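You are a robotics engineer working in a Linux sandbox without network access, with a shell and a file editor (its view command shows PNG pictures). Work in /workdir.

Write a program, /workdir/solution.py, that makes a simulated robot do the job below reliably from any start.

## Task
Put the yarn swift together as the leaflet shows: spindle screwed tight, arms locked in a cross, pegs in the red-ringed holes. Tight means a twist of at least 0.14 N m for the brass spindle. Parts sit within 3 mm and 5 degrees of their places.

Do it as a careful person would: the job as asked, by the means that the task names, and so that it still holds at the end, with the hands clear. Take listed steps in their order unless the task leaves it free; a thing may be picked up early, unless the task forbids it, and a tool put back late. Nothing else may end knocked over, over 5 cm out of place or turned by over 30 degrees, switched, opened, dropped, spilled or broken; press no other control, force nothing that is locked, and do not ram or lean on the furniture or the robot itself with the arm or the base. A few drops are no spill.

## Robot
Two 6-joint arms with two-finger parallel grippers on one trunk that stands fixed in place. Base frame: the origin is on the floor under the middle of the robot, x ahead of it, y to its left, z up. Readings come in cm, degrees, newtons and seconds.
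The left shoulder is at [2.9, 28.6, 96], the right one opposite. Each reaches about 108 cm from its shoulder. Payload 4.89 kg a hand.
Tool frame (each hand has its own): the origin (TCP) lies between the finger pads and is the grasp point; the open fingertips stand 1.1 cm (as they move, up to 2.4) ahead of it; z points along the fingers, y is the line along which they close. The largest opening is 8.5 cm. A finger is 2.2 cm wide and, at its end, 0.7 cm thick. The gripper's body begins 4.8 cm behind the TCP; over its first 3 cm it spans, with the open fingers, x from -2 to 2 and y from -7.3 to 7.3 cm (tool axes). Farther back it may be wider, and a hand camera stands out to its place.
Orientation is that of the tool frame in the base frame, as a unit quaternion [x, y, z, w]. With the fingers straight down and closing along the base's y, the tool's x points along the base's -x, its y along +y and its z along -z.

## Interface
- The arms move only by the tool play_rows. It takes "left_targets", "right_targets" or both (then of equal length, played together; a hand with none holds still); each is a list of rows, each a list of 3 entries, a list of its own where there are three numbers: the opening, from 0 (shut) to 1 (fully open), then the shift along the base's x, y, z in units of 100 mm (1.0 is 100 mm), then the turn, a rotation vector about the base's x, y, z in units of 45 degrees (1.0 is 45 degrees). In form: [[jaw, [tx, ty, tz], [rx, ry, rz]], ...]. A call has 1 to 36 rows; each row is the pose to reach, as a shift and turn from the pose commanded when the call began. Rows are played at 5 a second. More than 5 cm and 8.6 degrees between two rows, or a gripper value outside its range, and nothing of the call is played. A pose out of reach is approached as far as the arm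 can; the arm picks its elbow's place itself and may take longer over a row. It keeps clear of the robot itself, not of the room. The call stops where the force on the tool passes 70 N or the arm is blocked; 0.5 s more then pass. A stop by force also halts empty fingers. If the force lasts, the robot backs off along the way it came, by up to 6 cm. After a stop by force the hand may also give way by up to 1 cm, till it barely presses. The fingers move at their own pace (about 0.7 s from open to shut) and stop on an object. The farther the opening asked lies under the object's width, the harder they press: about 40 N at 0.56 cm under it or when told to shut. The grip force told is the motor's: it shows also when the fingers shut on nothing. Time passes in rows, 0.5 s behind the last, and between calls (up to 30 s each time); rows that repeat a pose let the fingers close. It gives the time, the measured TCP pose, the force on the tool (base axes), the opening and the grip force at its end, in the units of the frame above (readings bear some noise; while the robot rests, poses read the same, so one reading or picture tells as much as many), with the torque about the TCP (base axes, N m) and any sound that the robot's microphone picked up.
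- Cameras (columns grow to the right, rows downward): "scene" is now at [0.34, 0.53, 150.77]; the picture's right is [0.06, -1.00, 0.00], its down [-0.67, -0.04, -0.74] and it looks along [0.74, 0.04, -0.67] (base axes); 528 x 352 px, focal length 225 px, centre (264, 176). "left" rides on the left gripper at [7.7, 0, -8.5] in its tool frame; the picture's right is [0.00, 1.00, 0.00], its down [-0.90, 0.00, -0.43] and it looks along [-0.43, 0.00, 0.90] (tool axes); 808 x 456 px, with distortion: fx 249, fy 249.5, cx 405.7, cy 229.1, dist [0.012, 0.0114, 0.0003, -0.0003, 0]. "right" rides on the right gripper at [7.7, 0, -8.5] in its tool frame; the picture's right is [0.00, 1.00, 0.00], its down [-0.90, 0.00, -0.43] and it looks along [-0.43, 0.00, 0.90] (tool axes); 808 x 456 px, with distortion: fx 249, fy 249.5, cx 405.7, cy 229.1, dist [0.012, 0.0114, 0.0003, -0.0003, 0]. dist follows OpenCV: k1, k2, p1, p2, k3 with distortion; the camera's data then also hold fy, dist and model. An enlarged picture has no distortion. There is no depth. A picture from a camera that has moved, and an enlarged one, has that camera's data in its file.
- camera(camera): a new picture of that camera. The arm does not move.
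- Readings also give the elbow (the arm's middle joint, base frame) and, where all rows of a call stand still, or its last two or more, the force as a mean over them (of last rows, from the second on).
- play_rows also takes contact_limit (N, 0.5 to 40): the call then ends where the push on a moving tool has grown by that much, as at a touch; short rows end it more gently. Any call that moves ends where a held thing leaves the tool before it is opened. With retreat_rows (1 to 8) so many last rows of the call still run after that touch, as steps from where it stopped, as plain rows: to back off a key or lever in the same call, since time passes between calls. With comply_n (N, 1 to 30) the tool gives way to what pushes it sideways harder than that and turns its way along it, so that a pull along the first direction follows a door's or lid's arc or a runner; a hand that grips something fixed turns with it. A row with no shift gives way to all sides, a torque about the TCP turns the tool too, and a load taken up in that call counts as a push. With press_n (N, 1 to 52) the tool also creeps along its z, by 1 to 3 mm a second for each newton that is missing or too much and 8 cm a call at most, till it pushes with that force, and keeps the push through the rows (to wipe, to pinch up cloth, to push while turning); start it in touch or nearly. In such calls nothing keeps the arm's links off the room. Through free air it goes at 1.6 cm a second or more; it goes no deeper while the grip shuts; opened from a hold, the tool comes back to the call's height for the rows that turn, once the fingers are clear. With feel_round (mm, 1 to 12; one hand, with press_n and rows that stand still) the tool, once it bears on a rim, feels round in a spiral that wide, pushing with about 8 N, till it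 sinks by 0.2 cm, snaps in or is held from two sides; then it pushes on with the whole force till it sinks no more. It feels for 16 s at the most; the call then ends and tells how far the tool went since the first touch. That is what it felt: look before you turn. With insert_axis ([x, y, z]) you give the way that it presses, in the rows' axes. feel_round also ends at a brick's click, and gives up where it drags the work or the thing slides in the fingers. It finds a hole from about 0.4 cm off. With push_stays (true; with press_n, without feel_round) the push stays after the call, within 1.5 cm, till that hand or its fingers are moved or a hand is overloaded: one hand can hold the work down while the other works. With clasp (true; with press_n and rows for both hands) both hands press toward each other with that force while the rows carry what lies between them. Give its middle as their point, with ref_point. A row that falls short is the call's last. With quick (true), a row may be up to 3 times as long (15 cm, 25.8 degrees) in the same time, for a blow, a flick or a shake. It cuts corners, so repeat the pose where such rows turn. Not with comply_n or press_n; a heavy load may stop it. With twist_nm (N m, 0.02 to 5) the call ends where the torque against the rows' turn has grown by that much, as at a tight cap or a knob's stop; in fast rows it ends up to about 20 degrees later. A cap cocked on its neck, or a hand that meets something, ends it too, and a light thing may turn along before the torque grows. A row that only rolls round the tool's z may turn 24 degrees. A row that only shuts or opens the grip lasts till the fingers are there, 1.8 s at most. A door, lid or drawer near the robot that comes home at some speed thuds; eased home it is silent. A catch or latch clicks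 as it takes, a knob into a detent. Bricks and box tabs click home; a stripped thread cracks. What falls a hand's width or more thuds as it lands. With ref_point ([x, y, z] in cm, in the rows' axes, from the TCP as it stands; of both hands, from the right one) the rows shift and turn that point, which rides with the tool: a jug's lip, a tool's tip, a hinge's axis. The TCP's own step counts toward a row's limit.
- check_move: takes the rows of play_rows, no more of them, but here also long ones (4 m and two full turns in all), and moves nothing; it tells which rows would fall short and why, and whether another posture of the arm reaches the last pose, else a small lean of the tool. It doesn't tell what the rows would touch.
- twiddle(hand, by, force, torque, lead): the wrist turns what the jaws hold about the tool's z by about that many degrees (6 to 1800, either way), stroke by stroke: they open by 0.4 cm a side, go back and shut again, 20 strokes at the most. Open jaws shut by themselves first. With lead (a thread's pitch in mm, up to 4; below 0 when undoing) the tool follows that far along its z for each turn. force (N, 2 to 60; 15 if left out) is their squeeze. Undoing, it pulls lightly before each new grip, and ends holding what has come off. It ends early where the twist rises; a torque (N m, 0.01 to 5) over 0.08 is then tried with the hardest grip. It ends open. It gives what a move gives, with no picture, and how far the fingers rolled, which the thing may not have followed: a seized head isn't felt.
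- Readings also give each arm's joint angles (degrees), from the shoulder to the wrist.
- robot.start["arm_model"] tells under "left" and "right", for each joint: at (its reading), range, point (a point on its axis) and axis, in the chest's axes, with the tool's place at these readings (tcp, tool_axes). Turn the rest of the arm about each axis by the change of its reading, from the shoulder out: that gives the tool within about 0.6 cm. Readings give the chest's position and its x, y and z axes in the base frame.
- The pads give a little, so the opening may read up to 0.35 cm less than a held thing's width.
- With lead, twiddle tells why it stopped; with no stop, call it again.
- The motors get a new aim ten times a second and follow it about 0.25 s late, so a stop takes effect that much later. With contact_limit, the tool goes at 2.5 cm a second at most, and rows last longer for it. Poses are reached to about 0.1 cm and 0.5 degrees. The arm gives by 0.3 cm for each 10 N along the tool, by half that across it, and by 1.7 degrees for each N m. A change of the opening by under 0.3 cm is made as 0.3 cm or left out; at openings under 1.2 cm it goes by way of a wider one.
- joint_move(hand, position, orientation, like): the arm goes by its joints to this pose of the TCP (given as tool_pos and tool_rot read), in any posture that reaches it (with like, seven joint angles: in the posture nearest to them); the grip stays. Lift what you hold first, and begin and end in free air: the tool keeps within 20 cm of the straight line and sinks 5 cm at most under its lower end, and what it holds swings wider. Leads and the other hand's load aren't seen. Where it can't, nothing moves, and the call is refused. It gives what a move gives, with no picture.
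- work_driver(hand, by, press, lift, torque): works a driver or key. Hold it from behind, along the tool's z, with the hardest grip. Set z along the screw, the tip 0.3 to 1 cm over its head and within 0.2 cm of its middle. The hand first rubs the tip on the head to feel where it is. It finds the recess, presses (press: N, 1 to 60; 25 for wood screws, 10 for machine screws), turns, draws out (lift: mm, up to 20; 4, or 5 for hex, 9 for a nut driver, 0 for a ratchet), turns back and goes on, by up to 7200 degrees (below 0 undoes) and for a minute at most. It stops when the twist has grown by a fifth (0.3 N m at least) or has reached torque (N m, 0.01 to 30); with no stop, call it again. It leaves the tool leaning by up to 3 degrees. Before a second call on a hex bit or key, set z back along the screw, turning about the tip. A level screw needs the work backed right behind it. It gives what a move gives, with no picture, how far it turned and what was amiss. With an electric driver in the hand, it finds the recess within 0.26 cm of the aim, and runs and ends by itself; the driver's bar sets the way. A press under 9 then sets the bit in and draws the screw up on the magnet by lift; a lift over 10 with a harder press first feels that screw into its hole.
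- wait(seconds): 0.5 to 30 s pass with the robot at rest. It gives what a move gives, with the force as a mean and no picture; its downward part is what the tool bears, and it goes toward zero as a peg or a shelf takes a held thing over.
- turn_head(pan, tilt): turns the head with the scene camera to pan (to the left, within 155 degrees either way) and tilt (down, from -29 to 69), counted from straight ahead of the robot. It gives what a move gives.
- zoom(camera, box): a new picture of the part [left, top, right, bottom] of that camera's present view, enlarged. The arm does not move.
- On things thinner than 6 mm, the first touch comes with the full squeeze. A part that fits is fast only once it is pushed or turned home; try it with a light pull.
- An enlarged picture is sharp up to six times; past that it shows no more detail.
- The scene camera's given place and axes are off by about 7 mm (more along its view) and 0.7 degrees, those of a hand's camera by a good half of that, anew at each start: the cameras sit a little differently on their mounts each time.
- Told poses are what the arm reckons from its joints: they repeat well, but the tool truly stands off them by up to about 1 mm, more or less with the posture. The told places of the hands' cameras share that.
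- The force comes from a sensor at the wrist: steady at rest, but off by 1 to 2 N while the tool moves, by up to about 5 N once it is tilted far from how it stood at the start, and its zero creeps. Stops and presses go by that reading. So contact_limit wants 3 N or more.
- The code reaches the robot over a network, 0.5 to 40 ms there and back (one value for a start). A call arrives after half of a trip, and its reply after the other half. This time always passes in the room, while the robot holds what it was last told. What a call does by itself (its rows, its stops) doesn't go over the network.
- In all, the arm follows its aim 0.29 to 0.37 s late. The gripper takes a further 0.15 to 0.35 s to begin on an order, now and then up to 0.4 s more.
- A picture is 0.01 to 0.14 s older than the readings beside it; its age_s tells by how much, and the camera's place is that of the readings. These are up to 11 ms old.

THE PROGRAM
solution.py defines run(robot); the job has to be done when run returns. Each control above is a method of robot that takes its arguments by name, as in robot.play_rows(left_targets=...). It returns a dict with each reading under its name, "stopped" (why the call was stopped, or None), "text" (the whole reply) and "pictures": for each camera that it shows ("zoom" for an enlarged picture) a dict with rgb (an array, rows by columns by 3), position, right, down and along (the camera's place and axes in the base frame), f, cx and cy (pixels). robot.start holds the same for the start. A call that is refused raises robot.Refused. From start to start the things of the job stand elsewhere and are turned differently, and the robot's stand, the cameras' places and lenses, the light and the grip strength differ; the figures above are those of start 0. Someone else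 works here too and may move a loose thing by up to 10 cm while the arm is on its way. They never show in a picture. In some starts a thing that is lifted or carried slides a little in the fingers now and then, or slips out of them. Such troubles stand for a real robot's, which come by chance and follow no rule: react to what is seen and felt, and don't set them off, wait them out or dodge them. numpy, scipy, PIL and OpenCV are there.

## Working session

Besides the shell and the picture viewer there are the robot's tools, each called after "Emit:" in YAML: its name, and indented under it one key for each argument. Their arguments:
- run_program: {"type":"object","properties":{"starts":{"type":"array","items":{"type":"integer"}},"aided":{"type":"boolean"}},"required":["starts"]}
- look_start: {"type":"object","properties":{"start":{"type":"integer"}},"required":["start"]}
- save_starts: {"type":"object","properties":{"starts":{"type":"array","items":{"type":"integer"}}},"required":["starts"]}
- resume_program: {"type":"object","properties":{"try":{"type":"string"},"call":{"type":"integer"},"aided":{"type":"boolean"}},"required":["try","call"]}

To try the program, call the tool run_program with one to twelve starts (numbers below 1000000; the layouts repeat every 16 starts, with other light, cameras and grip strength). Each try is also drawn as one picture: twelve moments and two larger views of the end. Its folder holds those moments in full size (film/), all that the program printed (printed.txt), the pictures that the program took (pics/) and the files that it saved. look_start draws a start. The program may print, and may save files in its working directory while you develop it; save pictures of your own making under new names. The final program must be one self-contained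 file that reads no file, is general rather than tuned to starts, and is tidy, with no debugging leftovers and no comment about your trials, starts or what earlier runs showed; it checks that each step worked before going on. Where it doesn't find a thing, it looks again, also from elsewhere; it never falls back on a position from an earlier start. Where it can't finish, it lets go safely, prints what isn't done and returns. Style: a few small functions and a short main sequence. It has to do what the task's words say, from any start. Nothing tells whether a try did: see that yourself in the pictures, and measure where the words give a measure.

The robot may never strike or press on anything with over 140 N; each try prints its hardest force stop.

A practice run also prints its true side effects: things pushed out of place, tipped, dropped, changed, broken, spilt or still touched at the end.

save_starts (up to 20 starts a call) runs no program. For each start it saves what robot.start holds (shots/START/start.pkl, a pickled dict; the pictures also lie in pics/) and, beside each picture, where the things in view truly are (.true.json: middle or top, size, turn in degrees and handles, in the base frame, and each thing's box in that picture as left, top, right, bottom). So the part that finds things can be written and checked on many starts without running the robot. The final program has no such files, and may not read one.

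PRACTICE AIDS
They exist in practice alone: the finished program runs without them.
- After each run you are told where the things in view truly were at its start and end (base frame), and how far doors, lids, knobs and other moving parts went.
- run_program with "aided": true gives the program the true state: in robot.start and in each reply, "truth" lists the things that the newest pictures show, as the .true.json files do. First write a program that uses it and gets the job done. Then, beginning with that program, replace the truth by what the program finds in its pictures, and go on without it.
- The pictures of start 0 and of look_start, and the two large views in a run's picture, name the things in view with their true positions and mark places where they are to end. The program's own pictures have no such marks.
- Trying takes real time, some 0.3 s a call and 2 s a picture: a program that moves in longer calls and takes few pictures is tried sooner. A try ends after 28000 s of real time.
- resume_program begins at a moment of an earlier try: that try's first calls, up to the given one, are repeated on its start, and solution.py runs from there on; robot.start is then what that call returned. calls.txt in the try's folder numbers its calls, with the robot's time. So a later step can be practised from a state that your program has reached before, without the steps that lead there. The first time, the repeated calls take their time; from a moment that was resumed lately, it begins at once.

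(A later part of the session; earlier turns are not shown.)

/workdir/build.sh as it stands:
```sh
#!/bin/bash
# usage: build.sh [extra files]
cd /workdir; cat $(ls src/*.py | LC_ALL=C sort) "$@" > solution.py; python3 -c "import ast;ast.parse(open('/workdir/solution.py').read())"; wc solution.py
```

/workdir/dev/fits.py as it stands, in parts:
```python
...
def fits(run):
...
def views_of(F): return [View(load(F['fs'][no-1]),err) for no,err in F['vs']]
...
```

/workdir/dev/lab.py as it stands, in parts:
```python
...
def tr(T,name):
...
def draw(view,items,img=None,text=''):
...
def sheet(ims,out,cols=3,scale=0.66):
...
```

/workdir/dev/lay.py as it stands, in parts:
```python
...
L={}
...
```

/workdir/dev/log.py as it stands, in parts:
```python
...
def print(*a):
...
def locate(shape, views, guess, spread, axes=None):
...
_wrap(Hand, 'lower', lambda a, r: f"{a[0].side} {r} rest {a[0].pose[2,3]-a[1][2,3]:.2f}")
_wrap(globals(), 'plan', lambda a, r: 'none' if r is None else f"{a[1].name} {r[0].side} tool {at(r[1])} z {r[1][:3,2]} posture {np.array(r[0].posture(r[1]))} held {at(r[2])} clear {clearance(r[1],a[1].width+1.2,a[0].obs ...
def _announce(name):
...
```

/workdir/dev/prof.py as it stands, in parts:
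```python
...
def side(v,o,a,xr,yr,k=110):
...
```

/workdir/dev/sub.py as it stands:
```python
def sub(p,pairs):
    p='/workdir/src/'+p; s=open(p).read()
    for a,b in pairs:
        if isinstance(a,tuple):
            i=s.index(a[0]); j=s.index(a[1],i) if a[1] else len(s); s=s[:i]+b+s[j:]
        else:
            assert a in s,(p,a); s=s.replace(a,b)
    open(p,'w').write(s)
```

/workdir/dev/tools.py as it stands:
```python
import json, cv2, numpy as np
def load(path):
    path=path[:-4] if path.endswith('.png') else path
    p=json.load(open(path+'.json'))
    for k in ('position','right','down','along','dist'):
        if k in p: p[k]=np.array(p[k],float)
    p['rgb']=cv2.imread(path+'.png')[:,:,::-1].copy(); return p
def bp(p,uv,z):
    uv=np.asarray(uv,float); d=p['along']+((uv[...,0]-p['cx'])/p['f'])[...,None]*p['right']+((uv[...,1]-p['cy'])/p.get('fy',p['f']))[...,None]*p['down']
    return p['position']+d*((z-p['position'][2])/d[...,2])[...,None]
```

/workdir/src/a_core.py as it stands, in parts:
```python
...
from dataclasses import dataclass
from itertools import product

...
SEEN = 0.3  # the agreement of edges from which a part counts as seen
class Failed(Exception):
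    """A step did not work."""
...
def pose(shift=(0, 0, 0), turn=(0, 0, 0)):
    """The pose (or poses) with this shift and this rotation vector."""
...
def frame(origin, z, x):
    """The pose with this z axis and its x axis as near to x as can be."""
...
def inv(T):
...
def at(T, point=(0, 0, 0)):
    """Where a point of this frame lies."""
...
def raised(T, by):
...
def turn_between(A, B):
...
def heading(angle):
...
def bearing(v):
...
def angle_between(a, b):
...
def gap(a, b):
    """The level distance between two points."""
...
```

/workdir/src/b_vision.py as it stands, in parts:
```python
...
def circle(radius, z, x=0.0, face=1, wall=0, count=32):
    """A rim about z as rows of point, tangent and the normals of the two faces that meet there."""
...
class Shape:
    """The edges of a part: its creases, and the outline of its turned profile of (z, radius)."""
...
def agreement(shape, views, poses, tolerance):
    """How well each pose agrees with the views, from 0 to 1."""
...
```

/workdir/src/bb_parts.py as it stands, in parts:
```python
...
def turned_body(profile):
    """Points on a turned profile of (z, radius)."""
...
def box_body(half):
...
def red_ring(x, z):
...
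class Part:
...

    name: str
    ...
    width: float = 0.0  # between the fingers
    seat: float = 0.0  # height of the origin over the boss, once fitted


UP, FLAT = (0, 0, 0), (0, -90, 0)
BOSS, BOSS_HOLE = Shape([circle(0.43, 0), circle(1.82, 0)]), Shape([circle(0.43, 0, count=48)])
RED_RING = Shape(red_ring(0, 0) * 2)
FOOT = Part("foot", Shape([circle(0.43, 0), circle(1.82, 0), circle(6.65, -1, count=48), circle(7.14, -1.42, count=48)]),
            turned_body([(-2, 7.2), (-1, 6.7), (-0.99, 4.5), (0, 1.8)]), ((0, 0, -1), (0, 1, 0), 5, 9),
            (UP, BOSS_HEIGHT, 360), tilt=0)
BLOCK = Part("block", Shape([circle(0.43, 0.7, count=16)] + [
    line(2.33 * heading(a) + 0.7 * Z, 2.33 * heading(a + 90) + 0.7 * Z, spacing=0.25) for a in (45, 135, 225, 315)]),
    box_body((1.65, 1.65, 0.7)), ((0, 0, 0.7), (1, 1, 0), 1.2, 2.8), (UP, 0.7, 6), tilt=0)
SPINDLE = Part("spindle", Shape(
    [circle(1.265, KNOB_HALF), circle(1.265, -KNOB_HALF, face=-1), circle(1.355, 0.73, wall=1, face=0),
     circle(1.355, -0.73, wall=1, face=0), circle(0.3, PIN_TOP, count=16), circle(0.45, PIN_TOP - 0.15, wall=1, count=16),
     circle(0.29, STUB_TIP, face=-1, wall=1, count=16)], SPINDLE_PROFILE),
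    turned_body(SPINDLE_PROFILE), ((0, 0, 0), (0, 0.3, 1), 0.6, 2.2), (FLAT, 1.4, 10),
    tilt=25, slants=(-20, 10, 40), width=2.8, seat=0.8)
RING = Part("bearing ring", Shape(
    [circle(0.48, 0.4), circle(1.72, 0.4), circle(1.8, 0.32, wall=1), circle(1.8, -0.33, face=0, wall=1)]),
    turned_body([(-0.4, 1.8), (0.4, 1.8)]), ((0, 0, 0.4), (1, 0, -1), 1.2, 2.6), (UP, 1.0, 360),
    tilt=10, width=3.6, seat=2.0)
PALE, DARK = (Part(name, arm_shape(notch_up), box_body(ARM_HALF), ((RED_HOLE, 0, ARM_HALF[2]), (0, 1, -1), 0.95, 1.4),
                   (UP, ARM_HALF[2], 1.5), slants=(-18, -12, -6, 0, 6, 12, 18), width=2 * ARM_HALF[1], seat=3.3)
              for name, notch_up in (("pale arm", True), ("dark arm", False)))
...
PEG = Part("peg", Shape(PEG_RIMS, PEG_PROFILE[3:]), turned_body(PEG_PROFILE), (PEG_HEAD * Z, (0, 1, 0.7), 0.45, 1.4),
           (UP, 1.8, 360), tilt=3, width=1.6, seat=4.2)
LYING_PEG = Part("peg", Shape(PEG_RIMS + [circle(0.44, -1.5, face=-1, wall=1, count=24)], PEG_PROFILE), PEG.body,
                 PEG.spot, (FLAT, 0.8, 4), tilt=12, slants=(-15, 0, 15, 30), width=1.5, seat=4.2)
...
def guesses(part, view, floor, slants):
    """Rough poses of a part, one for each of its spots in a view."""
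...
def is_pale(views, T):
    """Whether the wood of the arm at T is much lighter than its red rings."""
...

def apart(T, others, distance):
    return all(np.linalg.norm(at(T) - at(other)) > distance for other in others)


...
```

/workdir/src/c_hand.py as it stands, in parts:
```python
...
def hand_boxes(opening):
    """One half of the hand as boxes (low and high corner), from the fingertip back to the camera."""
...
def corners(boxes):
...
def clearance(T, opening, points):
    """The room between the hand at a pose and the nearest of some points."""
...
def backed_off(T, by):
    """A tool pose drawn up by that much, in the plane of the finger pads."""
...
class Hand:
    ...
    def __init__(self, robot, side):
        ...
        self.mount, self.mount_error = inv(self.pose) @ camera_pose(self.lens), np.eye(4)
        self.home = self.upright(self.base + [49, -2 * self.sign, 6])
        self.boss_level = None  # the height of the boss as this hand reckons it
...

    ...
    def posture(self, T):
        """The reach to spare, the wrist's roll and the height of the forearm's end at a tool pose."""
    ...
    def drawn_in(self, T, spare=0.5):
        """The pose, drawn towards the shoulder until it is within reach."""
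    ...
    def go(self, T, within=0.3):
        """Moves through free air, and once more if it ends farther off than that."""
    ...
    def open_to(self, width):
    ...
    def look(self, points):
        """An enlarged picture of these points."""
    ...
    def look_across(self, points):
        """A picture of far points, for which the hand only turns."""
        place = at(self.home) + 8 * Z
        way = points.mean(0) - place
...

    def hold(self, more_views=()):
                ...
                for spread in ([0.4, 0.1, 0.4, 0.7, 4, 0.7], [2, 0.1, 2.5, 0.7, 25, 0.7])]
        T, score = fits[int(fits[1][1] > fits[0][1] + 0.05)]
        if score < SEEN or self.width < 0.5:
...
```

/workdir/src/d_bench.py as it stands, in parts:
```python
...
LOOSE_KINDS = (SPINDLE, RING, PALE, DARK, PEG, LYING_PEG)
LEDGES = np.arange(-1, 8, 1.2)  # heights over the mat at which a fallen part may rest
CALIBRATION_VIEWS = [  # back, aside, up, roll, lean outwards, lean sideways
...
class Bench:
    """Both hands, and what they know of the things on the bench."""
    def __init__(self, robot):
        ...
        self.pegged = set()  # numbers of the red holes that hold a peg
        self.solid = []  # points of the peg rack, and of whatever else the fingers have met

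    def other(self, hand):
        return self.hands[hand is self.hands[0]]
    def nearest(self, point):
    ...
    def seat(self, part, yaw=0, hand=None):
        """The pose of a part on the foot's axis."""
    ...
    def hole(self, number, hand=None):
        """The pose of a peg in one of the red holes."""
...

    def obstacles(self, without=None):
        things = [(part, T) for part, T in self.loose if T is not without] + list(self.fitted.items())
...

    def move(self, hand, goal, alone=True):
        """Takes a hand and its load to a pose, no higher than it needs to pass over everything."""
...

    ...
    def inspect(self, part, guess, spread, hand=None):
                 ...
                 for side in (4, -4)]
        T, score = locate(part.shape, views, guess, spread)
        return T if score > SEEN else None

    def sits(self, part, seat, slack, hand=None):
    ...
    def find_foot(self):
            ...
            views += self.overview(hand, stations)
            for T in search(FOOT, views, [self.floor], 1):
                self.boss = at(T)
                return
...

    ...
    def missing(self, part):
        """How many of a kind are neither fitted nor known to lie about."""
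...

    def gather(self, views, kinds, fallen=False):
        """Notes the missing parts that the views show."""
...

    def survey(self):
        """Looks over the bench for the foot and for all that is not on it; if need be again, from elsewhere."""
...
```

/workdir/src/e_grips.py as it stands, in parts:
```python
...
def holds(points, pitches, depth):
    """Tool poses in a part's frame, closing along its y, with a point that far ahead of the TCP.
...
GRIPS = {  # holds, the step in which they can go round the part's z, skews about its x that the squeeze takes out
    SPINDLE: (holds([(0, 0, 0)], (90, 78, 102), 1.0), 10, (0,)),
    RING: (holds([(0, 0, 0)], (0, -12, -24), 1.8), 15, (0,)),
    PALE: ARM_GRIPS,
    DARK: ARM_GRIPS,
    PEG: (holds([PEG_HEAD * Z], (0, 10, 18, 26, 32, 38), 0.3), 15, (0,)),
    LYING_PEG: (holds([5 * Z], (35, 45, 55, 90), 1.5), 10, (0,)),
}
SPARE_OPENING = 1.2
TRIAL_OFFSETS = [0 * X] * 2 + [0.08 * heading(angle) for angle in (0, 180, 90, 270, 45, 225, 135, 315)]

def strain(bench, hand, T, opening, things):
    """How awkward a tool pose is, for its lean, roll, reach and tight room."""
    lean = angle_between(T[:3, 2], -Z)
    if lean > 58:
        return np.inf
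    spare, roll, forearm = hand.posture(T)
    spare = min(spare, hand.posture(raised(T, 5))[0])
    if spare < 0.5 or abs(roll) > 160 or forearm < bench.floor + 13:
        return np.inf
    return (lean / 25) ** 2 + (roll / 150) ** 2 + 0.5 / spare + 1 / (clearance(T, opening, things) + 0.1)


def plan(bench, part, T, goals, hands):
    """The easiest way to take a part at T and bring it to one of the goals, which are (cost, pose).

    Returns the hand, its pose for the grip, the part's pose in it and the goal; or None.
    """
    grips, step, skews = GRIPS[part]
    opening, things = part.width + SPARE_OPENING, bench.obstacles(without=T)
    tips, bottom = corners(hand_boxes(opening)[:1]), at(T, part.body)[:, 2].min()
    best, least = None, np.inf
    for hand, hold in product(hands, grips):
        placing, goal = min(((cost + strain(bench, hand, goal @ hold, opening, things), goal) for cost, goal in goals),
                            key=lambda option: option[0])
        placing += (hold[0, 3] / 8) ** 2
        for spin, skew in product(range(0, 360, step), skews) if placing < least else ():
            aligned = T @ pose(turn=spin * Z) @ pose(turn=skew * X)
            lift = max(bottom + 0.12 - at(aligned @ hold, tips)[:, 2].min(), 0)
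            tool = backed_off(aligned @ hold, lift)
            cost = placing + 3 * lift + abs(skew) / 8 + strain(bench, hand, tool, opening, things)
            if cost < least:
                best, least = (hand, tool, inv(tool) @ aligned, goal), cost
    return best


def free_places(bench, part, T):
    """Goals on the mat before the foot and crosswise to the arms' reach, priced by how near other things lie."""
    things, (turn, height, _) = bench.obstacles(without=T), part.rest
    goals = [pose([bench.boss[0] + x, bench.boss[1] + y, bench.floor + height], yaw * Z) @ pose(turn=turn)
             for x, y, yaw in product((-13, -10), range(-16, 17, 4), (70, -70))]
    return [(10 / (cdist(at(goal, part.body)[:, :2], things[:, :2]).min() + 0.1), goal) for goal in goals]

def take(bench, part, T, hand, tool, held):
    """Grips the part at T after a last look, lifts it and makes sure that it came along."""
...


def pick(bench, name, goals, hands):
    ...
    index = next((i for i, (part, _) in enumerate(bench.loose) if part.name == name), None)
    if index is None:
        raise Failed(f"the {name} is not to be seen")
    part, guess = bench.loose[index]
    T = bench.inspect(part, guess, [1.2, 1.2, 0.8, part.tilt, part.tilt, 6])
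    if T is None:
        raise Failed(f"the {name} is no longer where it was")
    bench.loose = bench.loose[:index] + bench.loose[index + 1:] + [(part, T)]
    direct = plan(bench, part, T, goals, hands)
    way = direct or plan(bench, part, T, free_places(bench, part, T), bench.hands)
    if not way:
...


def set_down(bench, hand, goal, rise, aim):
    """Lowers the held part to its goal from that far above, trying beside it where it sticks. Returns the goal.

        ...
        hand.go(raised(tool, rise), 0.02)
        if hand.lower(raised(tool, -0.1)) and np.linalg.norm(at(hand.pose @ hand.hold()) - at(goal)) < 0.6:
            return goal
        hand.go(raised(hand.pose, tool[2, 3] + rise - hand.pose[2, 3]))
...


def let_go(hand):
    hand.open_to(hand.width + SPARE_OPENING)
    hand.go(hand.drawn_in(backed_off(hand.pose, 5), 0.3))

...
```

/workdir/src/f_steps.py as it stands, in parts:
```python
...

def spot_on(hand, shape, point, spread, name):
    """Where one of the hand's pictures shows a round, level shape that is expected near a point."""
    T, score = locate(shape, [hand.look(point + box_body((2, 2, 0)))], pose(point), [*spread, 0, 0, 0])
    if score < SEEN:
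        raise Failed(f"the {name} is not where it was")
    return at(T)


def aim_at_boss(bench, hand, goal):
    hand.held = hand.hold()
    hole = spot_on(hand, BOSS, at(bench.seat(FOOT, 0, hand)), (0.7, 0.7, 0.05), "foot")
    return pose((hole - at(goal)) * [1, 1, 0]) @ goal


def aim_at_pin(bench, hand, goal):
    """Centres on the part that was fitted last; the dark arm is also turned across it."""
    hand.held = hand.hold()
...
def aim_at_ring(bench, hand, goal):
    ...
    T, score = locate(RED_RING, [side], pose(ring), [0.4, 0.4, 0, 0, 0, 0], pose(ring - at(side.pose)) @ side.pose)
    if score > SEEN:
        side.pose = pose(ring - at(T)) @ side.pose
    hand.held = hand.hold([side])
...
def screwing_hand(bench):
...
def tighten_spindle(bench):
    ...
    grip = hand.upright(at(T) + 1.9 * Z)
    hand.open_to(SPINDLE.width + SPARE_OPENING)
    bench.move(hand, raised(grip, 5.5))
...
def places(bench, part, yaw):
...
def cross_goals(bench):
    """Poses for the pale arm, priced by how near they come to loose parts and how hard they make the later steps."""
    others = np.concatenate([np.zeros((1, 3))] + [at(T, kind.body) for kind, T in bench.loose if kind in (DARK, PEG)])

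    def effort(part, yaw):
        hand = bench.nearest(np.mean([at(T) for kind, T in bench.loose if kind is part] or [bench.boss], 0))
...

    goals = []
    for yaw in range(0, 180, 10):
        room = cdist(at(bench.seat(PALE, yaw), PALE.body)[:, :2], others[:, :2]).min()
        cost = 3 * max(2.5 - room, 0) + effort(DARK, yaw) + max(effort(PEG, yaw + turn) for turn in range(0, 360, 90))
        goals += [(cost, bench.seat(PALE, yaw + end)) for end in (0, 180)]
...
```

```bash
cd /workdir/dev && cat > pg5.py <<'E'
from fits import *
RIM=Shape([circle(1.15,0,count=64)])
ims=[]
for run in sorted(glob.glob('/workdir/runs/022_*')):
    run=run.split('/')[-1]; F=fits(run); ring=None; out=run+':'
    for n,f in F.items():
        if f['who']=='spot_on' and f['name']=='RED_RING': ring=f['T']
        if f['who']=='hold' and f['name']=='LYING_PEG' and ring is not None and f['spread'][0]<1 and len(f['vs'])==1 and abs(f['guess'][2,3]-ring[2,3])<0.6:
            v=views_of(f)
            T,s=locate(RIM,v,ring,[0.1,0.1,1.8,0,0,0])
            out+=f" [{n}: {s:.2f} dz {T[2,3]-ring[2,3]:.2f} peg {f['s']:.2f}]"
            if 'start5' in run or 'start10' in run: ims.append(draw(v[0],[(RIM,T)],text=f"{run} {n} {s:.2f} {T[2,3]-ring[2,3]:.2f}"))
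    print(out)
sheet(ims,'/workdir/o.png',3,0.6)
E
python3 pg5.py
```

```text
022_start1: [57: 0.54 dz -0.03 peg 0.49] [68: 0.54 dz -0.10 peg 0.48] [79: 0.56 dz -0.20 peg 0.52] [90: 0.55 dz -0.07 peg 0.52]
022_start10: [55: 0.57 dz -0.09 peg 0.50] [66: 0.56 dz 0.18 peg 0.52] [77: 0.55 dz -0.03 peg 0.57] [88: 0.57 dz -0.07 peg 0.54]
022_start12: [57: 0.57 dz -0.06 peg 0.52] [68: 0.52 dz -0.01 peg 0.55] [79: 0.54 dz -0.08 peg 0.55] [90: 0.55 dz 0.01 peg 0.53]
022_start13: [52: 0.57 dz -0.01 peg 0.51] [63: 0.51 dz 0.02 peg 0.54] [74: 0.52 dz -0.00 peg 0.54] [85: 0.53 dz -0.03 peg 0.53]
022_start16: [55: 0.52 dz -0.03 peg 0.50] [66: 0.56 dz -0.06 peg 0.49] [77: 0.58 dz 0.00 peg 0.53] [88: 0.57 dz -0.01 peg 0.52]
022_start2: [52: 0.56 dz -0.04 peg 0.54] [63: 0.56 dz 0.01 peg 0.55] [74: 0.56 dz -0.03 peg 0.55] [85: 0.57 dz -0.04 peg 0.52]
022_start4: [52: 0.57 dz -0.06 peg 0.52] [63: 0.55 dz 0.06 peg 0.54] [74: 0.55 dz -0.05 peg 0.55] [85: 0.55 dz -0.09 peg 0.54]
022_start5: [52: 0.47 dz 0.01 peg 0.53] [69: 0.53 dz -0.07 peg 0.50] [80: 0.55 dz 0.00 peg 0.50] [91: 0.39 dz -0.04 peg 0.42] [97: 0.41 dz -0.04 peg 0.40] [103: 0.41 dz -1.40 peg 0.58]
022_start6: [52: 0.51 dz -0.07 peg 0.55] [63: 0.56 dz -0.05 peg 0.55] [74: 0.56 dz -0.02 peg 0.54] [85: 0.54 dz -0.00 peg 0.51]
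022_start7: [57: 0.52 dz -0.06 peg 0.54] [68: 0.51 dz 0.01 peg 0.57] [79: 0.49 dz -0.06 peg 0.56] [90: 0.55 dz -0.11 peg 0.54]
022_start8:
022_start9:
```

```bash
cd /workdir/dev && cat > hw.py <<'E'
from fits import *
for run in sorted(glob.glob('/workdir/runs/%s_*'%sys.argv[1])):
    run=run.split('/')[-1]
    try: F=fits(run)
    except FileNotFoundError: continue
    for n,f in F.items():
        if f['who']=='hold' and f['spread'][0]<1 and n+1 in F:
            g=F[n+1]; d=np.linalg.norm(at(g['T'])-at(f['T']))
            if g['s']-f['s']>0.02 and d>0.1: print(run,n,f['name'],f"{f['s']:.2f} {g['s']:.2f} d {d:.2f} ang {np.linalg.norm(turn_between(f['T'],g['T'])):.1f} views {len(f['vs'])}")
E
python3 hw.py 022; python3 hw.py 019;  python3 hw.py 02[01]
```

```text
022_start1 31 PALE 0.38 0.44 d 0.62 ang 0.4 views 1
022_start1 36 PALE 0.41 0.46 d 0.65 ang 0.3 views 1
022_start10 55 LYING_PEG 0.50 0.52 d 0.66 ang 2.7 views 1
022_start12 51 LYING_PEG 0.55 0.58 d 1.19 ang 17.3 views 1
022_start13 31 PALE 0.38 0.42 d 0.68 ang 0.0 views 1
022_start13 79 LYING_PEG 0.59 0.61 d 0.89 ang 14.2 views 1
022_start2 21 RING 0.37 0.40 d 1.67 ang 29.4 views 1
022_start2 46 LYING_PEG 0.58 0.61 d 0.60 ang 18.6 views 1
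022_start4 57 LYING_PEG 0.53 0.57 d 0.83 ang 17.5 views 1
022_start5 91 LYING_PEG 0.42 0.48 d 2.53 ang 19.7 views 1
022_start5 97 LYING_PEG 0.40 0.47 d 2.90 ang 24.8 views 1
022_start6 21 RING 0.39 0.43 d 0.54 ang 6.2 views 1
022_start7 31 PALE 0.38 0.43 d 0.64 ang 3.1 views 1
019_start12 43 LYING_PEG 0.56 0.61 d 1.03 ang 16.3 views 1
019_start2 52 LYING_PEG 0.59 0.62 d 1.15 ang 16.5 views 1
019_start2 61 LYING_PEG 0.57 0.60 d 1.13 ang 13.6 views 1
019_start4 70 LYING_PEG 0.31 0.53 d 1.95 ang 1.2 views 1
019_start4 92 LYING_PEG 0.54 0.56 d 0.92 ang 11.2 views 1
```

```bash
cd /workdir/dev && cat > sc.py <<'E'
from fits import *
from collections import defaultdict
D=defaultdict(list)
for run in sorted(glob.glob('/workdir/runs/%s_*'%sys.argv[1])):
    run=run.split('/')[-1]
    try: F=fits(run)
    except FileNotFoundError: continue
    for n,f in F.items():
        if f['who']=='hold' and f['spread'][0]>1: continue
        D[f['who'],f['name'],len(f['vs'])].append((round(f['s'],2),run.split('start')[1]+'#'+str(n)))
for k,v in sorted(D.items()):
    v.sort(); print(k,len(v),'med',v[len(v)//2][0],'low',' '.join(f"{a}({b})" for a,b in v[:4]))
E
python3 sc.py 022
```

```text
('aim_at_pin', 'PALE', 1) 13 med 0.63 low 0.59(16#43) 0.62(12#45) 0.62(7#45) 0.63(12#42)
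('aim_at_pin', 'RING', 1) 12 med 0.51 low 0.48(7#30) 0.49(10#30) 0.5(12#32) 0.5(13#30)
('aim_at_pin', 'SPINDLE', 1) 10 med 0.48 low 0.45(10#20) 0.45(6#20) 0.46(16#20) 0.47(5#20)
('aim_at_ring', 'RED_RING', 1) 42 med 0.71 low 0.24(5#88) 0.28(12#87) 0.28(5#94) 0.29(13#82)
('follow_foot', 'PALE', 6) 5 med 0.53 low 0.52(5#112) 0.52(5#117) 0.53(5#106) 0.53(5#123)
('hold', 'DARK', 1) 33 med 0.58 low 0.48(16#41) 0.49(1#46) 0.5(1#43) 0.5(5#41)
('hold', 'LYING_PEG', 1) 83 med 0.55 low 0.4(5#97) 0.42(5#91) 0.48(1#68) 0.49(1#57)
('hold', 'LYING_PEG', 2) 42 med 0.52 low 0.47(5#89) 0.47(5#95) 0.47(6#50) 0.49(1#55)
('hold', 'PALE', 1) 34 med 0.58 low 0.37(5#31) 0.38(1#31) 0.38(13#31) 0.38(7#31)
('hold', 'RING', 1) 30 med 0.56 low 0.37(2#21) 0.38(4#21) 0.38(7#21) 0.39(6#21)
('hold', 'SPINDLE', 1) 40 med 0.49 low 0.43(7#7) 0.44(10#7) 0.44(13#10) 0.44(13#7)
('inspect', 'DARK', 2) 20 med 0.68 low 0.59(5#43) 0.6(10#46) 0.62(4#43) 0.62(7#48)
('inspect', 'LYING_PEG', 2) 4 med 0.53 low 0.52(5#110) 0.52(5#127) 0.53(5#121) 0.72(5#83)
('inspect', 'PALE', 2) 20 med 0.66 low 0.58(1#38) 0.59(10#33) 0.59(2#33) 0.61(16#33)
('inspect', 'PEG', 2) 94 med 0.74 low 0.11(5#116) 0.17(5#105) 0.59(5#107) 0.65(16#68)
('inspect', 'RING', 2) 20 med 0.68 low 0.48(10#23) 0.48(12#25) 0.48(13#23) 0.48(4#23)
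('inspect', 'SPINDLE', 2) 43 med 0.51 low 0.47(12#15) 0.47(13#13) 0.47(4#13) 0.48(16#13)
('spot_on', 'BOSS', 1) 10 med 0.71 low 0.69(13#9) 0.69(16#9) 0.7(1#9) 0.7(6#9)
('spot_on', 'RED_RING', 1) 42 med 0.79 low 0.74(5#87) 0.75(5#93) 0.75(7#75) 0.76(5#65)
('take', 'DARK', 1) 10 med 0.74 low 0.68(16#35) 0.69(1#40) 0.72(6#35) 0.73(12#37)
('take', 'LYING_PEG', 1) 4 med 0.54 low 0.53(5#122) 0.53(5#128) 0.54(5#111) 0.71(5#84)
('take', 'PALE', 1) 10 med 0.71 low 0.68(7#25) 0.7(1#25) 0.7(10#25) 0.7(13#25)
('take', 'PEG', 1) 40 med 0.67 low 0.57(5#73) 0.6(1#61) 0.62(4#56) 0.63(12#61)
('take', 'RING', 1) 10 med 0.72 low 0.65(5#15) 0.69(4#15) 0.7(1#15) 0.7(16#15)
('take', 'SPINDLE', 1) 15 med 0.51 low 0.48(1#2) 0.48(12#4) 0.48(16#2) 0.49(2#2)
```

```bash
cd /workdir && ls runs/022_start8 runs/022_start8/film; ls runs/022_start8/pics | head -70 | tail -30; python3 mont.py o.png 2 0.8 runs/022_start8/pics/*zoom*.png 2>/dev/null | head -1; cat mont.py
```

```text
runs/022_start8:
calls.txt
film
film.png
fit001.jpg
fit002.jpg
fit003.jpg
fit004.jpg
fit005.jpg
fit006.jpg
fit007.jpg
fit008.jpg
fit009.jpg
fit010.jpg
fits.pkl
log.txt
pics
printed.txt
solution.py

runs/022_start8/film:
00_0s.png
01_29s.png
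02_71s.png
03_97s.png
04_118s.png
05_170s.png
06_233s.png
07_274s.png
08_346s.png
09_422s.png
10_544s.png
11_642s.png
047_zoom.json
047_zoom.png
049_zoom.json
049_zoom.png
053_zoom.json
053_zoom.png
056_zoom.json
056_zoom.png
058_zoom.json
058_zoom.png
062_zoom.json
062_zoom.png
064_zoom.json
064_zoom.png
067_zoom.json
067_zoom.png
070_zoom.json
070_zoom.png
072_zoom.json
072_zoom.png
087_zoom.json
087_zoom.png
089_zoom.json
089_zoom.png
091_zoom.json
091_zoom.png
096_zoom.json
096_zoom.png
098_zoom.json
098_zoom.png
import sys, cv2, numpy as np
def mont(files, out, cols=2, scale=1.0):
    ims=[cv2.imread(f) for f in files]
    h=max(i.shape[0] for i in ims); w=max(i.shape[1] for i in ims)
    res=[]
    for f,i in zip(files,ims):
        c=np.zeros((h,w,3),np.uint8); c[:i.shape[0],:i.shape[1]]=i
        c=cv2.resize(c,None,fx=scale,fy=scale,interpolation=cv2.INTER_AREA if scale<1 else cv2.INTER_CUBIC)
        cv2.putText(c,f[-34:],(4,14),0,0.45,(0,255,255),1)
        res.append(c)
    while len(res)%cols: res.append(np.zeros_like(res[0]))
    cv2.imwrite(out,np.vstack([np.hstack(res[i:i+cols]) for i in range(0,len(res),cols)]))
if __name__=='__main__':
    mont(sys.argv[4:],sys.argv[1],int(sys.argv[2]),float(sys.argv[3]))
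```

```bash
cd /workdir && python3 mont.py o.png 2 0.85 $(ls runs/022_start8/pics/*zoom*.png | sed -n '20,25p')
```

```text
(no output)
```

View /workdir/o.png

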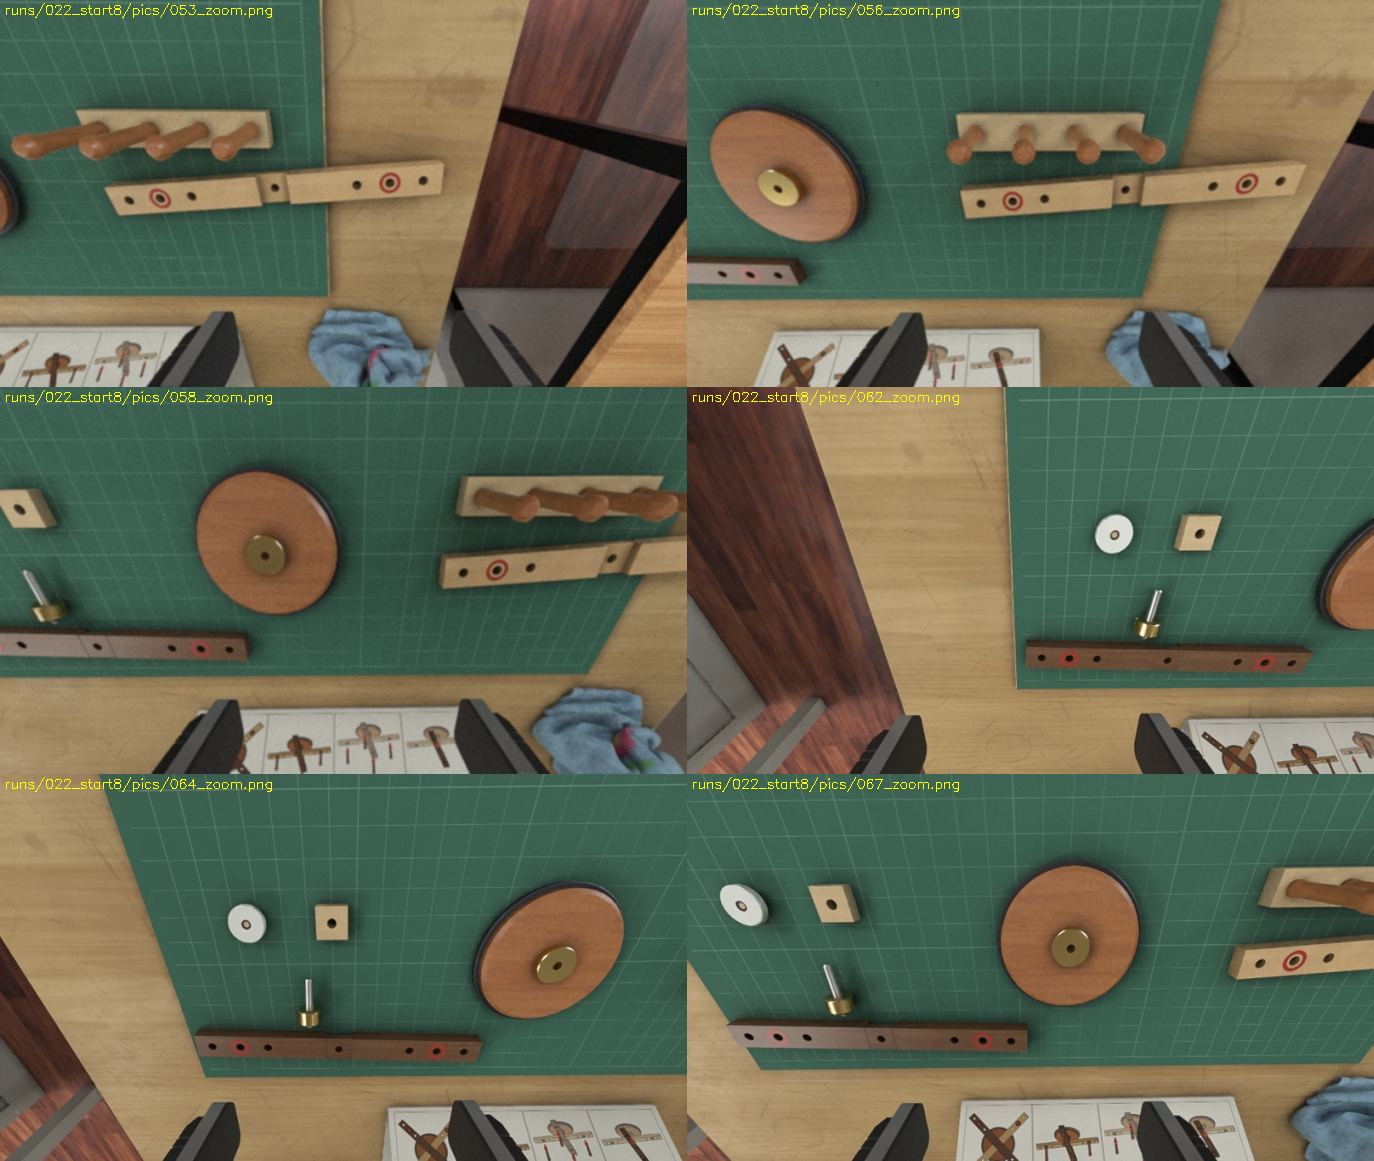

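```bash
cd /workdir && cp -r src src_022 && python3 - <<'E'
import sys
sys.path.insert(0,'/workdir/dev')
from sub import sub
sub('bb_parts.py',[
("RED_RING = Shape(red_ring(0, 0) * 2)", "RED_RING, RED_RIM = Shape(red_ring(0, 0) * 2), Shape([circle(1.15, 0, count=64)])"),
("turned_body([(-2, 7.2), (-1, 6.7),", "turned_body([(-3, 7.3), (-1.5, 7.2), (-1, 6.7),"),
("""    seat: float = 0.0  # height of the origin over the boss, once fitted
""","""    seat: float = 0.0  # height of the origin over the boss, once fitted

    def middle(self, T):
        return at(T, self.body.mean(0))
"""),
(("def apart(", None), '''def apart(point, others, distance):
    return all(np.linalg.norm(point - other) > distance for other in others)


def search(part, views, floors, slants=(0,), count=1, wanted=lambda middle: True):
    """Poses, with their agreement, at which the views show a part resting at one of some heights; the best first."""
    fits = []
    for floor in floors:
        poses = [T for view in views for T in guesses(part, view, floor, slants) if wanted(part.middle(T))]
        if part in (PALE, DARK):
            poses = [T for T in poses if is_pale(views, T) == (part is PALE)]
        near = []
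        for guess in sorted(poses, key=lambda T: -agreement(part.shape, views, T[None], 0.25)[0]):
            if len(near) < count + 3 and apart(at(guess), [at(T) for T, _ in near], 1.5):
                near.append(locate(part.shape, views, guess, [0.8, 0.8, 0.8, part.tilt, part.tilt, 5]))
        fits += [(T, score) for T, score in near if score > SEEN]
    return sorted(fits, key=lambda fit: -fit[1])
'''),
])
sub('c_hand.py',[
("self.base + [49, -2 * self.sign, 6])", "self.base + [42, 10 * self.sign, 8])"),
("place = at(self.home) + 8 * Z", "place = self.base + [49, -2 * self.sign, 14]"),
("fits[0][1] + 0.05)]", "fits[0][1] + 0.1)]"),
])
sub('d_bench.py',[
("""        self.solid = []  # points of the peg rack, and of whatever else the fingers have met
""","""        self.solid = []  # points of the peg rack, and of whatever else the fingers have met
        self.mirages = []  # where a close look did not show the part that an overview had
"""),
("""        T, score = locate(part.shape, views, guess, spread)
        return T if score > SEEN else None
""","""        ends = [guess] + [guess @ pose(8 * Z, 180 * X)] * (part is LYING_PEG)
        T, score = max((locate(part.shape, views, end, spread) for end in ends), key=lambda fit: fit[1])
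        return T if score > SEEN else None
"""),
("for T in search(FOOT, views, [self.floor], 1):\n                self.boss", "for T, _ in search(FOOT, views, [self.floor]):\n                self.boss"),
("for T in search(FOOT, views, [self.floor], 1):\n            self.boss[:2]", "for T, _ in search(FOOT, views, [self.floor])[:1]:\n            self.boss[:2]"),
(("    def gather(", "    def survey("), '''    def vacant(self, part, middle):
        """Whether a part may lie there that has not been noted yet."""
        known = [kind.middle(T) for kind, T in self.things() if kind.name == part.name or kind is FOOT and part is BLOCK]
        return (np.abs(middle - self.boss) < SPREAD).all() and apart(middle, known, 2.5) and apart(middle, self.mirages, 0.8)

    def gather(self, views, kinds, fallen=False):
        """Notes the missing parts that the views show best."""
        fits = []
        for part in filter(self.missing, kinds):
            rests = (self.floor + LEDGES, part.slants) if fallen else ([self.floor], (0,))
            fits += [(part, *fit) for fit in search(part, views, *rests, self.missing(part), partial(self.vacant, part))]
        for part, T, _ in sorted(fits, key=lambda fit: -fit[2]):
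            if self.missing(part) and self.vacant(part, part.middle(T)):
                self.loose.insert(0 if fallen or part is LYING_PEG else len(self.loose), (part, T))
                if part is PEG and not fallen:
                    self.solid.append(at(pose(at(T) - 0.7 * Z), BLOCK.body))

'''),
(("    def obstacles(", "    def move("), '''    def things(self):
        foot = [] if self.boss is None else [(FOOT, pose(self.boss))]
        return foot + self.loose + list(self.fitted.items()) + [(PEG, self.hole(number)) for number in self.pegged]

    def obstacles(self, without=None):
        bodies = [at(T, part.body) for part, T in self.things() if T is not without]
        return np.concatenate([np.zeros((1, 3)), *self.solid, *bodies])

'''),
("LEDGES = ", "SPREAD = (30, 56, 15)  # how far from the boss parts are looked for\nLEDGES = "),
])
sub('a_core.py',[("from itertools import product","from functools import partial\nfrom itertools import product")])
sub('e_grips.py',[
("holds([5 * Z], (35, 45, 55, 90), 1.5), 10, (0,))", "holds([5 * Z], (35, 45, 55), 1.5) + holds(np.outer((2.5, 5, 7.5), Z), (70, 90, 110), 1.5), 10, (0,))"),
(("def strain(", "def take("), '''def strain(bench, hand, T, opening, things):
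    """How awkward a tool pose is, for its lean, roll, reach and tight room."""
    lean = angle_between(T[:3, 2], -Z)
    if lean > 58:
        return np.inf
    spare, roll, forearm = hand.posture(T)
    spare = min(spare, hand.posture(raised(T, 5))[0])
    if spare < 0.5 or abs(roll) > 160 or forearm < bench.floor + 13 or at(T, HAND_BACK)[:, 2].min() < bench.floor + 0.5:
        return np.inf
    return (lean / 25) ** 2 + (roll / 150) ** 2 + 0.5 / spare + 1 / (clearance(T, opening, things) + 0.1)


def effort(bench, part, poses, hands):
    """How awkward the easiest grip is on a part at one of some poses, were nothing in the way."""
    return min(10, *(strain(bench, hand, T @ hold, 0, np.zeros((1, 3))) + (hold[0, 3] / 8) ** 2
                     for T, hold, hand in product(poses, GRIPS[part][0], hands)))


def plan(bench, part, T, goals, hands, anyhow=False):
    """The easiest way to take a part at T and bring it to one of the goals, which are (cost, pose).

    Returns the hand, its pose for the grip, the part's pose in it and the goal; or None.
    Taken anyhow, the camera may be on either side and the fingers may have to squeeze in.
    """
    grips, step, skews = GRIPS[part]
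    grips = [hold @ pose(turn=side * Z) for hold in grips for side in (0, 180)[:1 + anyhow]]
    opening, things = part.width + SPARE_OPENING, bench.obstacles(without=T)
    tips, bottom = corners(hand_boxes(opening)[:1]), at(T, part.body)[:, 2].min()
    best, least = None, np.inf
    for hand, hold in product(hands, grips):
        placing, goal = min(((cost + strain(bench, hand, goal @ hold, opening, things), goal) for cost, goal in goals),
                            key=lambda option: option[0])
        placing += (hold[0, 3] / 8) ** 2
        for spin, skew in product(range(0, 360, step), skews) if placing < least else ():
            aligned = T @ pose(turn=spin * Z) @ pose(turn=skew * X)
            lift = max(bottom + 0.12 - at(aligned @ hold, tips)[:, 2].min(), 0)
            tool = backed_off(aligned @ hold, lift)
            taking = 3 * lift + abs(skew) / 8 + strain(bench, hand, tool, opening, things) if lift < 0.8 else np.inf
            if placing + taking < least and (anyhow or taking < 10):
                best, least = (hand, tool, inv(tool) @ aligned, goal), placing + taking
    return best


def free_places(bench, part, T, hands):
    """Goals on the mat before the foot, priced by how near other things lie and by how well these hands grip there."""
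    things, (turn, height, _) = bench.obstacles(without=T), part.rest
    goals = []
    for x, y, yaw in product((-14, -11), range(-24, 25, 4), (70, 100, -70, -100)):
        goal = pose(turn=yaw * Z) @ pose(turn=turn)
        goal = pose([bench.boss[0] + x, bench.boss[1] + y, bench.floor + height] - part.middle(goal) * [1, 1, 0]) @ goal
        room = cdist(at(goal, part.body)[:, :2], things[:, :2]).min()
        goals.append((10 / (room + 0.1) + effort(bench, part, [goal], hands), goal))
    return sorted(goals, key=lambda goal: goal[0])[:40]


'''),
("SPARE_OPENING = 1.2", "HAND_BACK = corners(hand_boxes(0)[3:])\nSPARE_OPENING = 1.0"),
("""    if index is None:
        raise""","""    if index is None:
        bench.mirages.clear()
        raise"""),
("""    if T is None:
        raise Failed(f"the {name} is no longer where it was")
""","""    if T is None:
        bench.mirages.append(part.middle(guess))
        raise Failed(f"the {name} is no longer where it was")
"""),
("free_places(bench, part, T), bench.hands)", "free_places(bench, part, T, hands), bench.hands, anyhow=True)"),
("def set_down(", '''def spot_on(hand, shape, point, spread, name):
    """Where one of the hand's pictures shows a round, level shape that is expected near a point."""
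    T, score = locate(shape, [hand.look(point + box_body((2, 2, 0)))], pose(point), [*spread, 0, 0, 0])
    if score < SEEN:
        raise Failed(f"the {name} is not where it was")
    return at(T)


def is_down(hand, goal):
    """Whether the lowered part has not just given in the fingers, nor a peg just tipped the cross."""
    if np.linalg.norm(at(hand.pose @ hand.hold()) - at(goal)) > 0.6:
        return False
    return hand.part is not LYING_PEG or spot_on(hand, RED_RIM, at(goal), (0.1, 0.1, 1.8), "red ring")[2] > goal[2, 3] - 0.5


def set_down('''),
("np.linalg.norm(at(hand.pose @ hand.hold()) - at(goal)) < 0.6:\n            return goal", "is_down(hand, goal):\n            return goal"),
])
sub('f_steps.py',[
(("def spot_on(","def aim_at_boss("),""),
("    if score > SEEN:\n        side.pose", "    if score > 1.5 * SEEN:\n        side.pose"),
(("    def effort(part, yaw):", "    goals = []"), '''    hands = {part: [bench.nearest(np.mean([at(T) for kind, T in bench.loose if kind is part] or [bench.boss], 0))]
             for part in (DARK, PEG)}

    def later(part, yaw):
        return effort(bench, part, places(bench, part, yaw), hands[part])

'''),
("effort(DARK, yaw) + max(effort(PEG, yaw + turn)", "later(DARK, yaw) + max(later(PEG, yaw + turn)"),
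("in (DARK, PEG)])\n\n    hands", "in (DARK, PEG)])\n    hands"),
])
E
sed -i 's/r\[0\].posture(r\[1\]))} held/r[0].posture(r[1]))} held/; s/a\[1\].width+1.2/a[1].width+SPARE_OPENING/' dev/log.py
cd dev && cat > sp5.py <<'E'
from lab import *
from lay import L
class R:
    def __init__(s,n): s.start=pickle.load(open(f'/workdir/shots/{n}/start.pkl','rb'))
for n in range(16):
    b=Bench(R(n)); T=L[n]; b.floor=75.1
    b.boss=np.array(tr(T,'bearing')[0]['centre'])+[4,31.5,1.8]
    for h in b.hands: h.boss_level=78.1
    arms={p:pose(tr(T,nm)[0]['centre'],tr(T,nm)[0]['yaw']*Z) for p,nm in ((PALE,'pale'),(DARK,'dark'))}
    pegs=[pose(b.boss+[-5,20.6+4.8*k,-1.2]) for k in range(4)]
    s=tr(T,'spindle')[0]; d=heading(s['yaw'])
    S=frame(np.array([*s['centre'][:2],76.5])-1.5*d,d,Z)
    b.loose=list(arms.items())+[(PEG,P) for P in pegs]+[(BLOCK,pose(b.boss+[-4,-23,-2.3])),(RING,pose(tr(T,'bearing')[0]['centre'])),(SPINDLE,S)]
    t=time.time(); out=f"{n} {b.boss[:2]} S {at(S)[:2]} {s['yaw']:.0f}"
    for k in range(3):
        taker=screwing_hand(b); slant=taker.sign*Y
        meeting=frame(b.boss-5*X-12*slant+8*Z,Z+slant,Z-slant)
        hs=[b.other(taker)]
        d=plan(b,SPINDLE,S,[(0,meeting)],hs)
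        w=d or plan(b,SPINDLE,S,free_places(b,SPINDLE,S,hs),b.hands,anyhow=True)
        if not w: out+=' NONE'; break
        h,tool,held,goal=w
        out+=f" | {'direct' if d else 'SHIFT'} {h.side[0]} post {np.round(h.posture(tool),1)[:2]} lean {angle_between(tool[:3,2],-Z):.0f} held {at(held)[2]:.2f} cl {clearance(tool,3.8,b.obstacles(S)):.1f}"
        if d: break
        out+=f" to {at(goal)-b.boss} {bearing(goal[:3,2]):.0f}"; S=goal; b.loose[-1]=(SPINDLE,S)
    print(out,f"{time.time()-t:.1f}s")
E
python3 sp5.py; python3 plan1.py
```

```text
0 [81.5  3. ] S [ 82.497 -22.102] -53 | direct r post [11.2 54.1] lean 12 held 1.29 cl 1.2 0.0s
1 [81.5 -7. ] S [ 72.276 -19.804] 28 | direct r post [ 17.2 -18.7] lean 12 held 1.29 cl 5.2 0.0s
2 [81.5  8. ] S [ 79.21 -16.83] -114 | SHIFT r post [ 15.2 -57. ] lean 0 held 1.10 cl 0.0 to [-13.675 -12.893  -1.6  ] 110 | direct r post [ 19.4 -85.4] lean 12 held 1.29 cl 6.5 0.3s
3 [81.5 -2. ] S [ 79.402 -15.797] -37 | direct r post [11.4 43.4] lean 12 held 1.29 cl 3.3 0.0s
4 [81.5  8. ] S [ 82.639 -14.156] -124 | direct r post [ 15.3 132.4] lean 12 held 1.29 cl 0.7 0.0s
5 [81.5  3. ] S [ 84.296 -26.115] 48 | direct r post [  8.2 -42.9] lean 12 held 1.29 cl 2.4 0.0s
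6 [81.5 -2. ] S [ 71.377 -29.382] 52 | direct r post [ 21.9 -48.6] lean 12 held 1.29 cl 2.3 0.0s
7 [81.5  8. ] S [75.088 -7.767] 78 | direct r post [ 12.  -57.7] lean 12 held 1.29 cl 3.8 0.0s
8 [81.5 -2. ] S [ 87.8   -28.438] 159 | direct r post [  14.1 -157.9] lean 12 held 1.29 cl 1.2 0.0s
9 [86.5 -2. ] S [ 76.577 -23.603] -47 | direct l post [ 1.3 12.5] lean 12 held 1.29 cl 1.6 0.0s
10 [81.5  8. ] S [ 85.519 -16.337] 63 | direct r post [  5.  -50.9] lean 12 held 1.29 cl 2.0 0.0s
11 [86.5  8. ] S [87.202 -3.221] -3 | direct r post [ 2.5 20. ] lean 0 held 1.10 cl 0.9 0.0s
12 [81.5 13. ] S [81.403  3.398] -127 | direct r post [  4.5 149.3] lean 0 held 1.10 cl 0.1 0.0s
13 [81.5 13. ] S [88.249 -7.036] -140 | direct r post [  8.2 153.4] lean 12 held 1.29 cl 0.3 0.0s
14 [81.5  3. ] S [78.05  -9.399] 60 | direct r post [  8.9 -42.2] lean 12 held 1.29 cl 3.6 0.0s
15 [81.5  3. ] S [ 72.428 -22.086] 11 | direct r post [17.7 -4.9] lean 12 held 1.29 cl 2.4 0.0s
0 [81.5  3. ] 1.6s | l x6.5 yaw -150 sp 1.5/3.2 roll -45 cl 9.7 | r x4.5 yaw 120 sp 4.4/4.0 roll 79 cl 10.0 r18(10) l10(3) l0(11) l0(16)
1 [81.5 -7. ] 1.6s | l x4.5 yaw -90 sp 3.2/4.3 roll -112 cl 8.4 | r x4.5 yaw -180 sp 8.6/4.6 roll 15 cl 5.6 r18(4) r10(16) l0(7) l0(11)
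2 [81.5  8. ] 1.6s | l x4.5 yaw -160 sp 5.7/5.8 roll -33 cl 8.4 | r x6.5 yaw 110 sp 3.5/2.7 roll 91 cl 8.9 l10(3) l10(3) l0(16) l0(16)
3 [81.5 -2. ] 1.6s | l x4.5 yaw -170 sp 1.4/5.3 roll -31 cl 10.0 | r x4.5 yaw -80 sp 4.8/5.0 roll -78 cl 7.9 r26(4) r18(16) l0(11) l0(12)
4 [81.5  8. ] 1.6s | l x4.5 yaw -160 sp 6.1/5.8 roll -33 cl 7.6 | r x6.5 yaw 110 sp 3.5/2.6 roll 91 cl 8.9 l10(3) l10(3) l0(16) l0(16)
5 [81.5  3. ] 1.6s | l x4.5 yaw -160 sp 5.9/3.8 roll -36 cl 6.9 | r x4.5 yaw 110 sp 4.1/4.8 roll 89 cl 8.7 r18(12) l18(5) l0(13) l0(14)
6 [81.5 -2. ] 1.5s | l x4.5 yaw -140 sp 12.6/2.9 roll -59 cl 2.6 | r x4.5 yaw 130 sp 5.0/5.4 roll 66 cl 8.7 r10(6) l10(3) l0(6) l0(15)
7 [81.5  8. ] 1.6s | l x4.5 yaw -160 sp 12.7/5.8 roll -33 cl 1.5 | r x6.5 yaw 110 sp 2.7/2.6 roll 91 cl 10.0 l10(3) l10(3) l0(16) l0(16)
8 [81.5 -2. ] 1.6s | l x6.5 yaw -90 sp 16.6/7.6 roll -107 cl 2.7 | r x4.5 yaw -180 sp 5.0/2.5 roll 18 cl 6.6 r18(2) r18(18) l0(9) l0(13)
9 [86.5 -2. ] 1.5s | l x4.5 yaw 20 sp 1.8/3.1 roll 138 cl 6.8 | r x4.5 yaw 110 sp 2.3/2.4 roll 85 cl 8.2 r18(9) l32(3) l0(6) l0(8)
10 [81.5  8. ] 1.7s | l x4.5 yaw -160 sp 3.7/5.8 roll -33 cl 10.0 | r x6.5 yaw 110 sp 3.5/2.7 roll 91 cl 8.9 l10(3) l10(3) l0(16) l0(16)
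11 [86.5  8. ] 1.5s | l x4.5 yaw 90 sp 2.2/2.7 roll 73 cl 6.5 | r x8.5 yaw -0 sp 1.3/4.2 roll -154 cl 7.0 l26(3) l10(2) l0(7) l0(14)
12 [81.5 13. ] 1.6s | l x4.5 yaw -170 sp 3.6/7.1 roll -20 cl 10.0 | r x8.5 yaw 100 sp 2.8/1.9 roll 103 cl 9.5 l10(3) l10(7) l0(15) l0(20)
13 [81.5 13. ] 1.7s | l x4.5 yaw -170 sp 9.4/7.2 roll -20 cl 4.7 | r x8.5 yaw 100 sp 2.8/1.9 roll 103 cl 9.5 l10(3) l0(3) l0(15) l0(20)
14 [81.5  3. ] 1.6s | l x10.2 yaw -90 sp 11.0/13.1 roll -97 cl 1.5 | r x4.5 yaw -0 sp 4.1/7.8 roll -157 cl 6.6 l18(2) l10(4) l0(10) l0(16)
15 [81.5  3. ] 1.7s | l x4.5 yaw -160 sp 5.4/3.8 roll -36 cl 7.8 | r x4.5 yaw 110 sp 10.2/4.7 roll 89 cl 8.8 r18(12) l18(5) l0(13) l0(14)
```

```bash
cd /workdir && python3 - <<'E'
import sys
sys.path.insert(0,'/workdir/dev')
from sub import sub
sub('e_grips.py',[
("SPARE_OPENING = 1.0", "SPARE_OPENING, RELEASE = 1.0, 1.4"),
("    hand.open_to(hand.width + SPARE_OPENING)\n    hand.go(hand.drawn_in(backed", "    hand.open_to(hand.width + RELEASE)\n    hand.go(hand.drawn_in(backed"),
])
sub('f_steps.py',[
("hand.open_to(hand.width + SPARE_OPENING)", "hand.open_to(hand.width + RELEASE)"),
("hand.open_to(SPINDLE.width + SPARE_OPENING)", "hand.open_to(SPINDLE.width + RELEASE)"),
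])
E
./build.sh dev/log.py && python3 -c "import solution" && cd dev && cat > gt.py <<'E'
from fits import *
# offline survey on the overview pictures of a run
class R:
    def __init__(s,n): s.start=pickle.load(open(f'/workdir/shots/{n}/start.pkl','rb'))
F=fits('022_start5'); f=[f for f in F.values() if f['who']=='follow_foot']
for g in f[:2]:
    v=views_of(g); b=Bench(R(5)); b.floor=75.1; b.boss=np.array([81.5,3,78.1]); b.fitted={SPINDLE:b.seat(SPINDLE),RING:b.seat(RING),PALE:g['T'],DARK:g['T']@pose(turn=90*Z)}
    hs=[at(b.hole(n)) for n in range(4)]
    b.pegged={n for n in range(4) if min(gap(hs[n],np.array(p)) for p in ([85.9,-8.7,0],[93.3,7.3,0],[69.9,-1.5,0])[:1 if g is f[0] else 3])<1}
    t=time.time(); b.gather(v,(BLOCK,*LOOSE_KINDS)); print(b.pegged,[(p.name,p is PEG,np.round(at(T),1)) for p,T in b.loose],time.time()-t)
E
python3 gt.py
```

```text
 1232  7884 60976 solution.py
{2} [('peg', False, array([82.2, 24.4, 75.9])), ('block', False, array([ 77.5, -20. ,  75.8])), ('peg', True, array([76.5, 33.2, 76.7])), ('peg', True, array([76.5, 28.4, 76.7]))] 12.69753098487854
set() [('peg', False, array([75.4, 31.7, 75.9])), ('peg', False, array([64.1,  8.9, 76. ])), ('block', False, array([ 77.5, -20. ,  75.7]))] 13.877707958221436
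```

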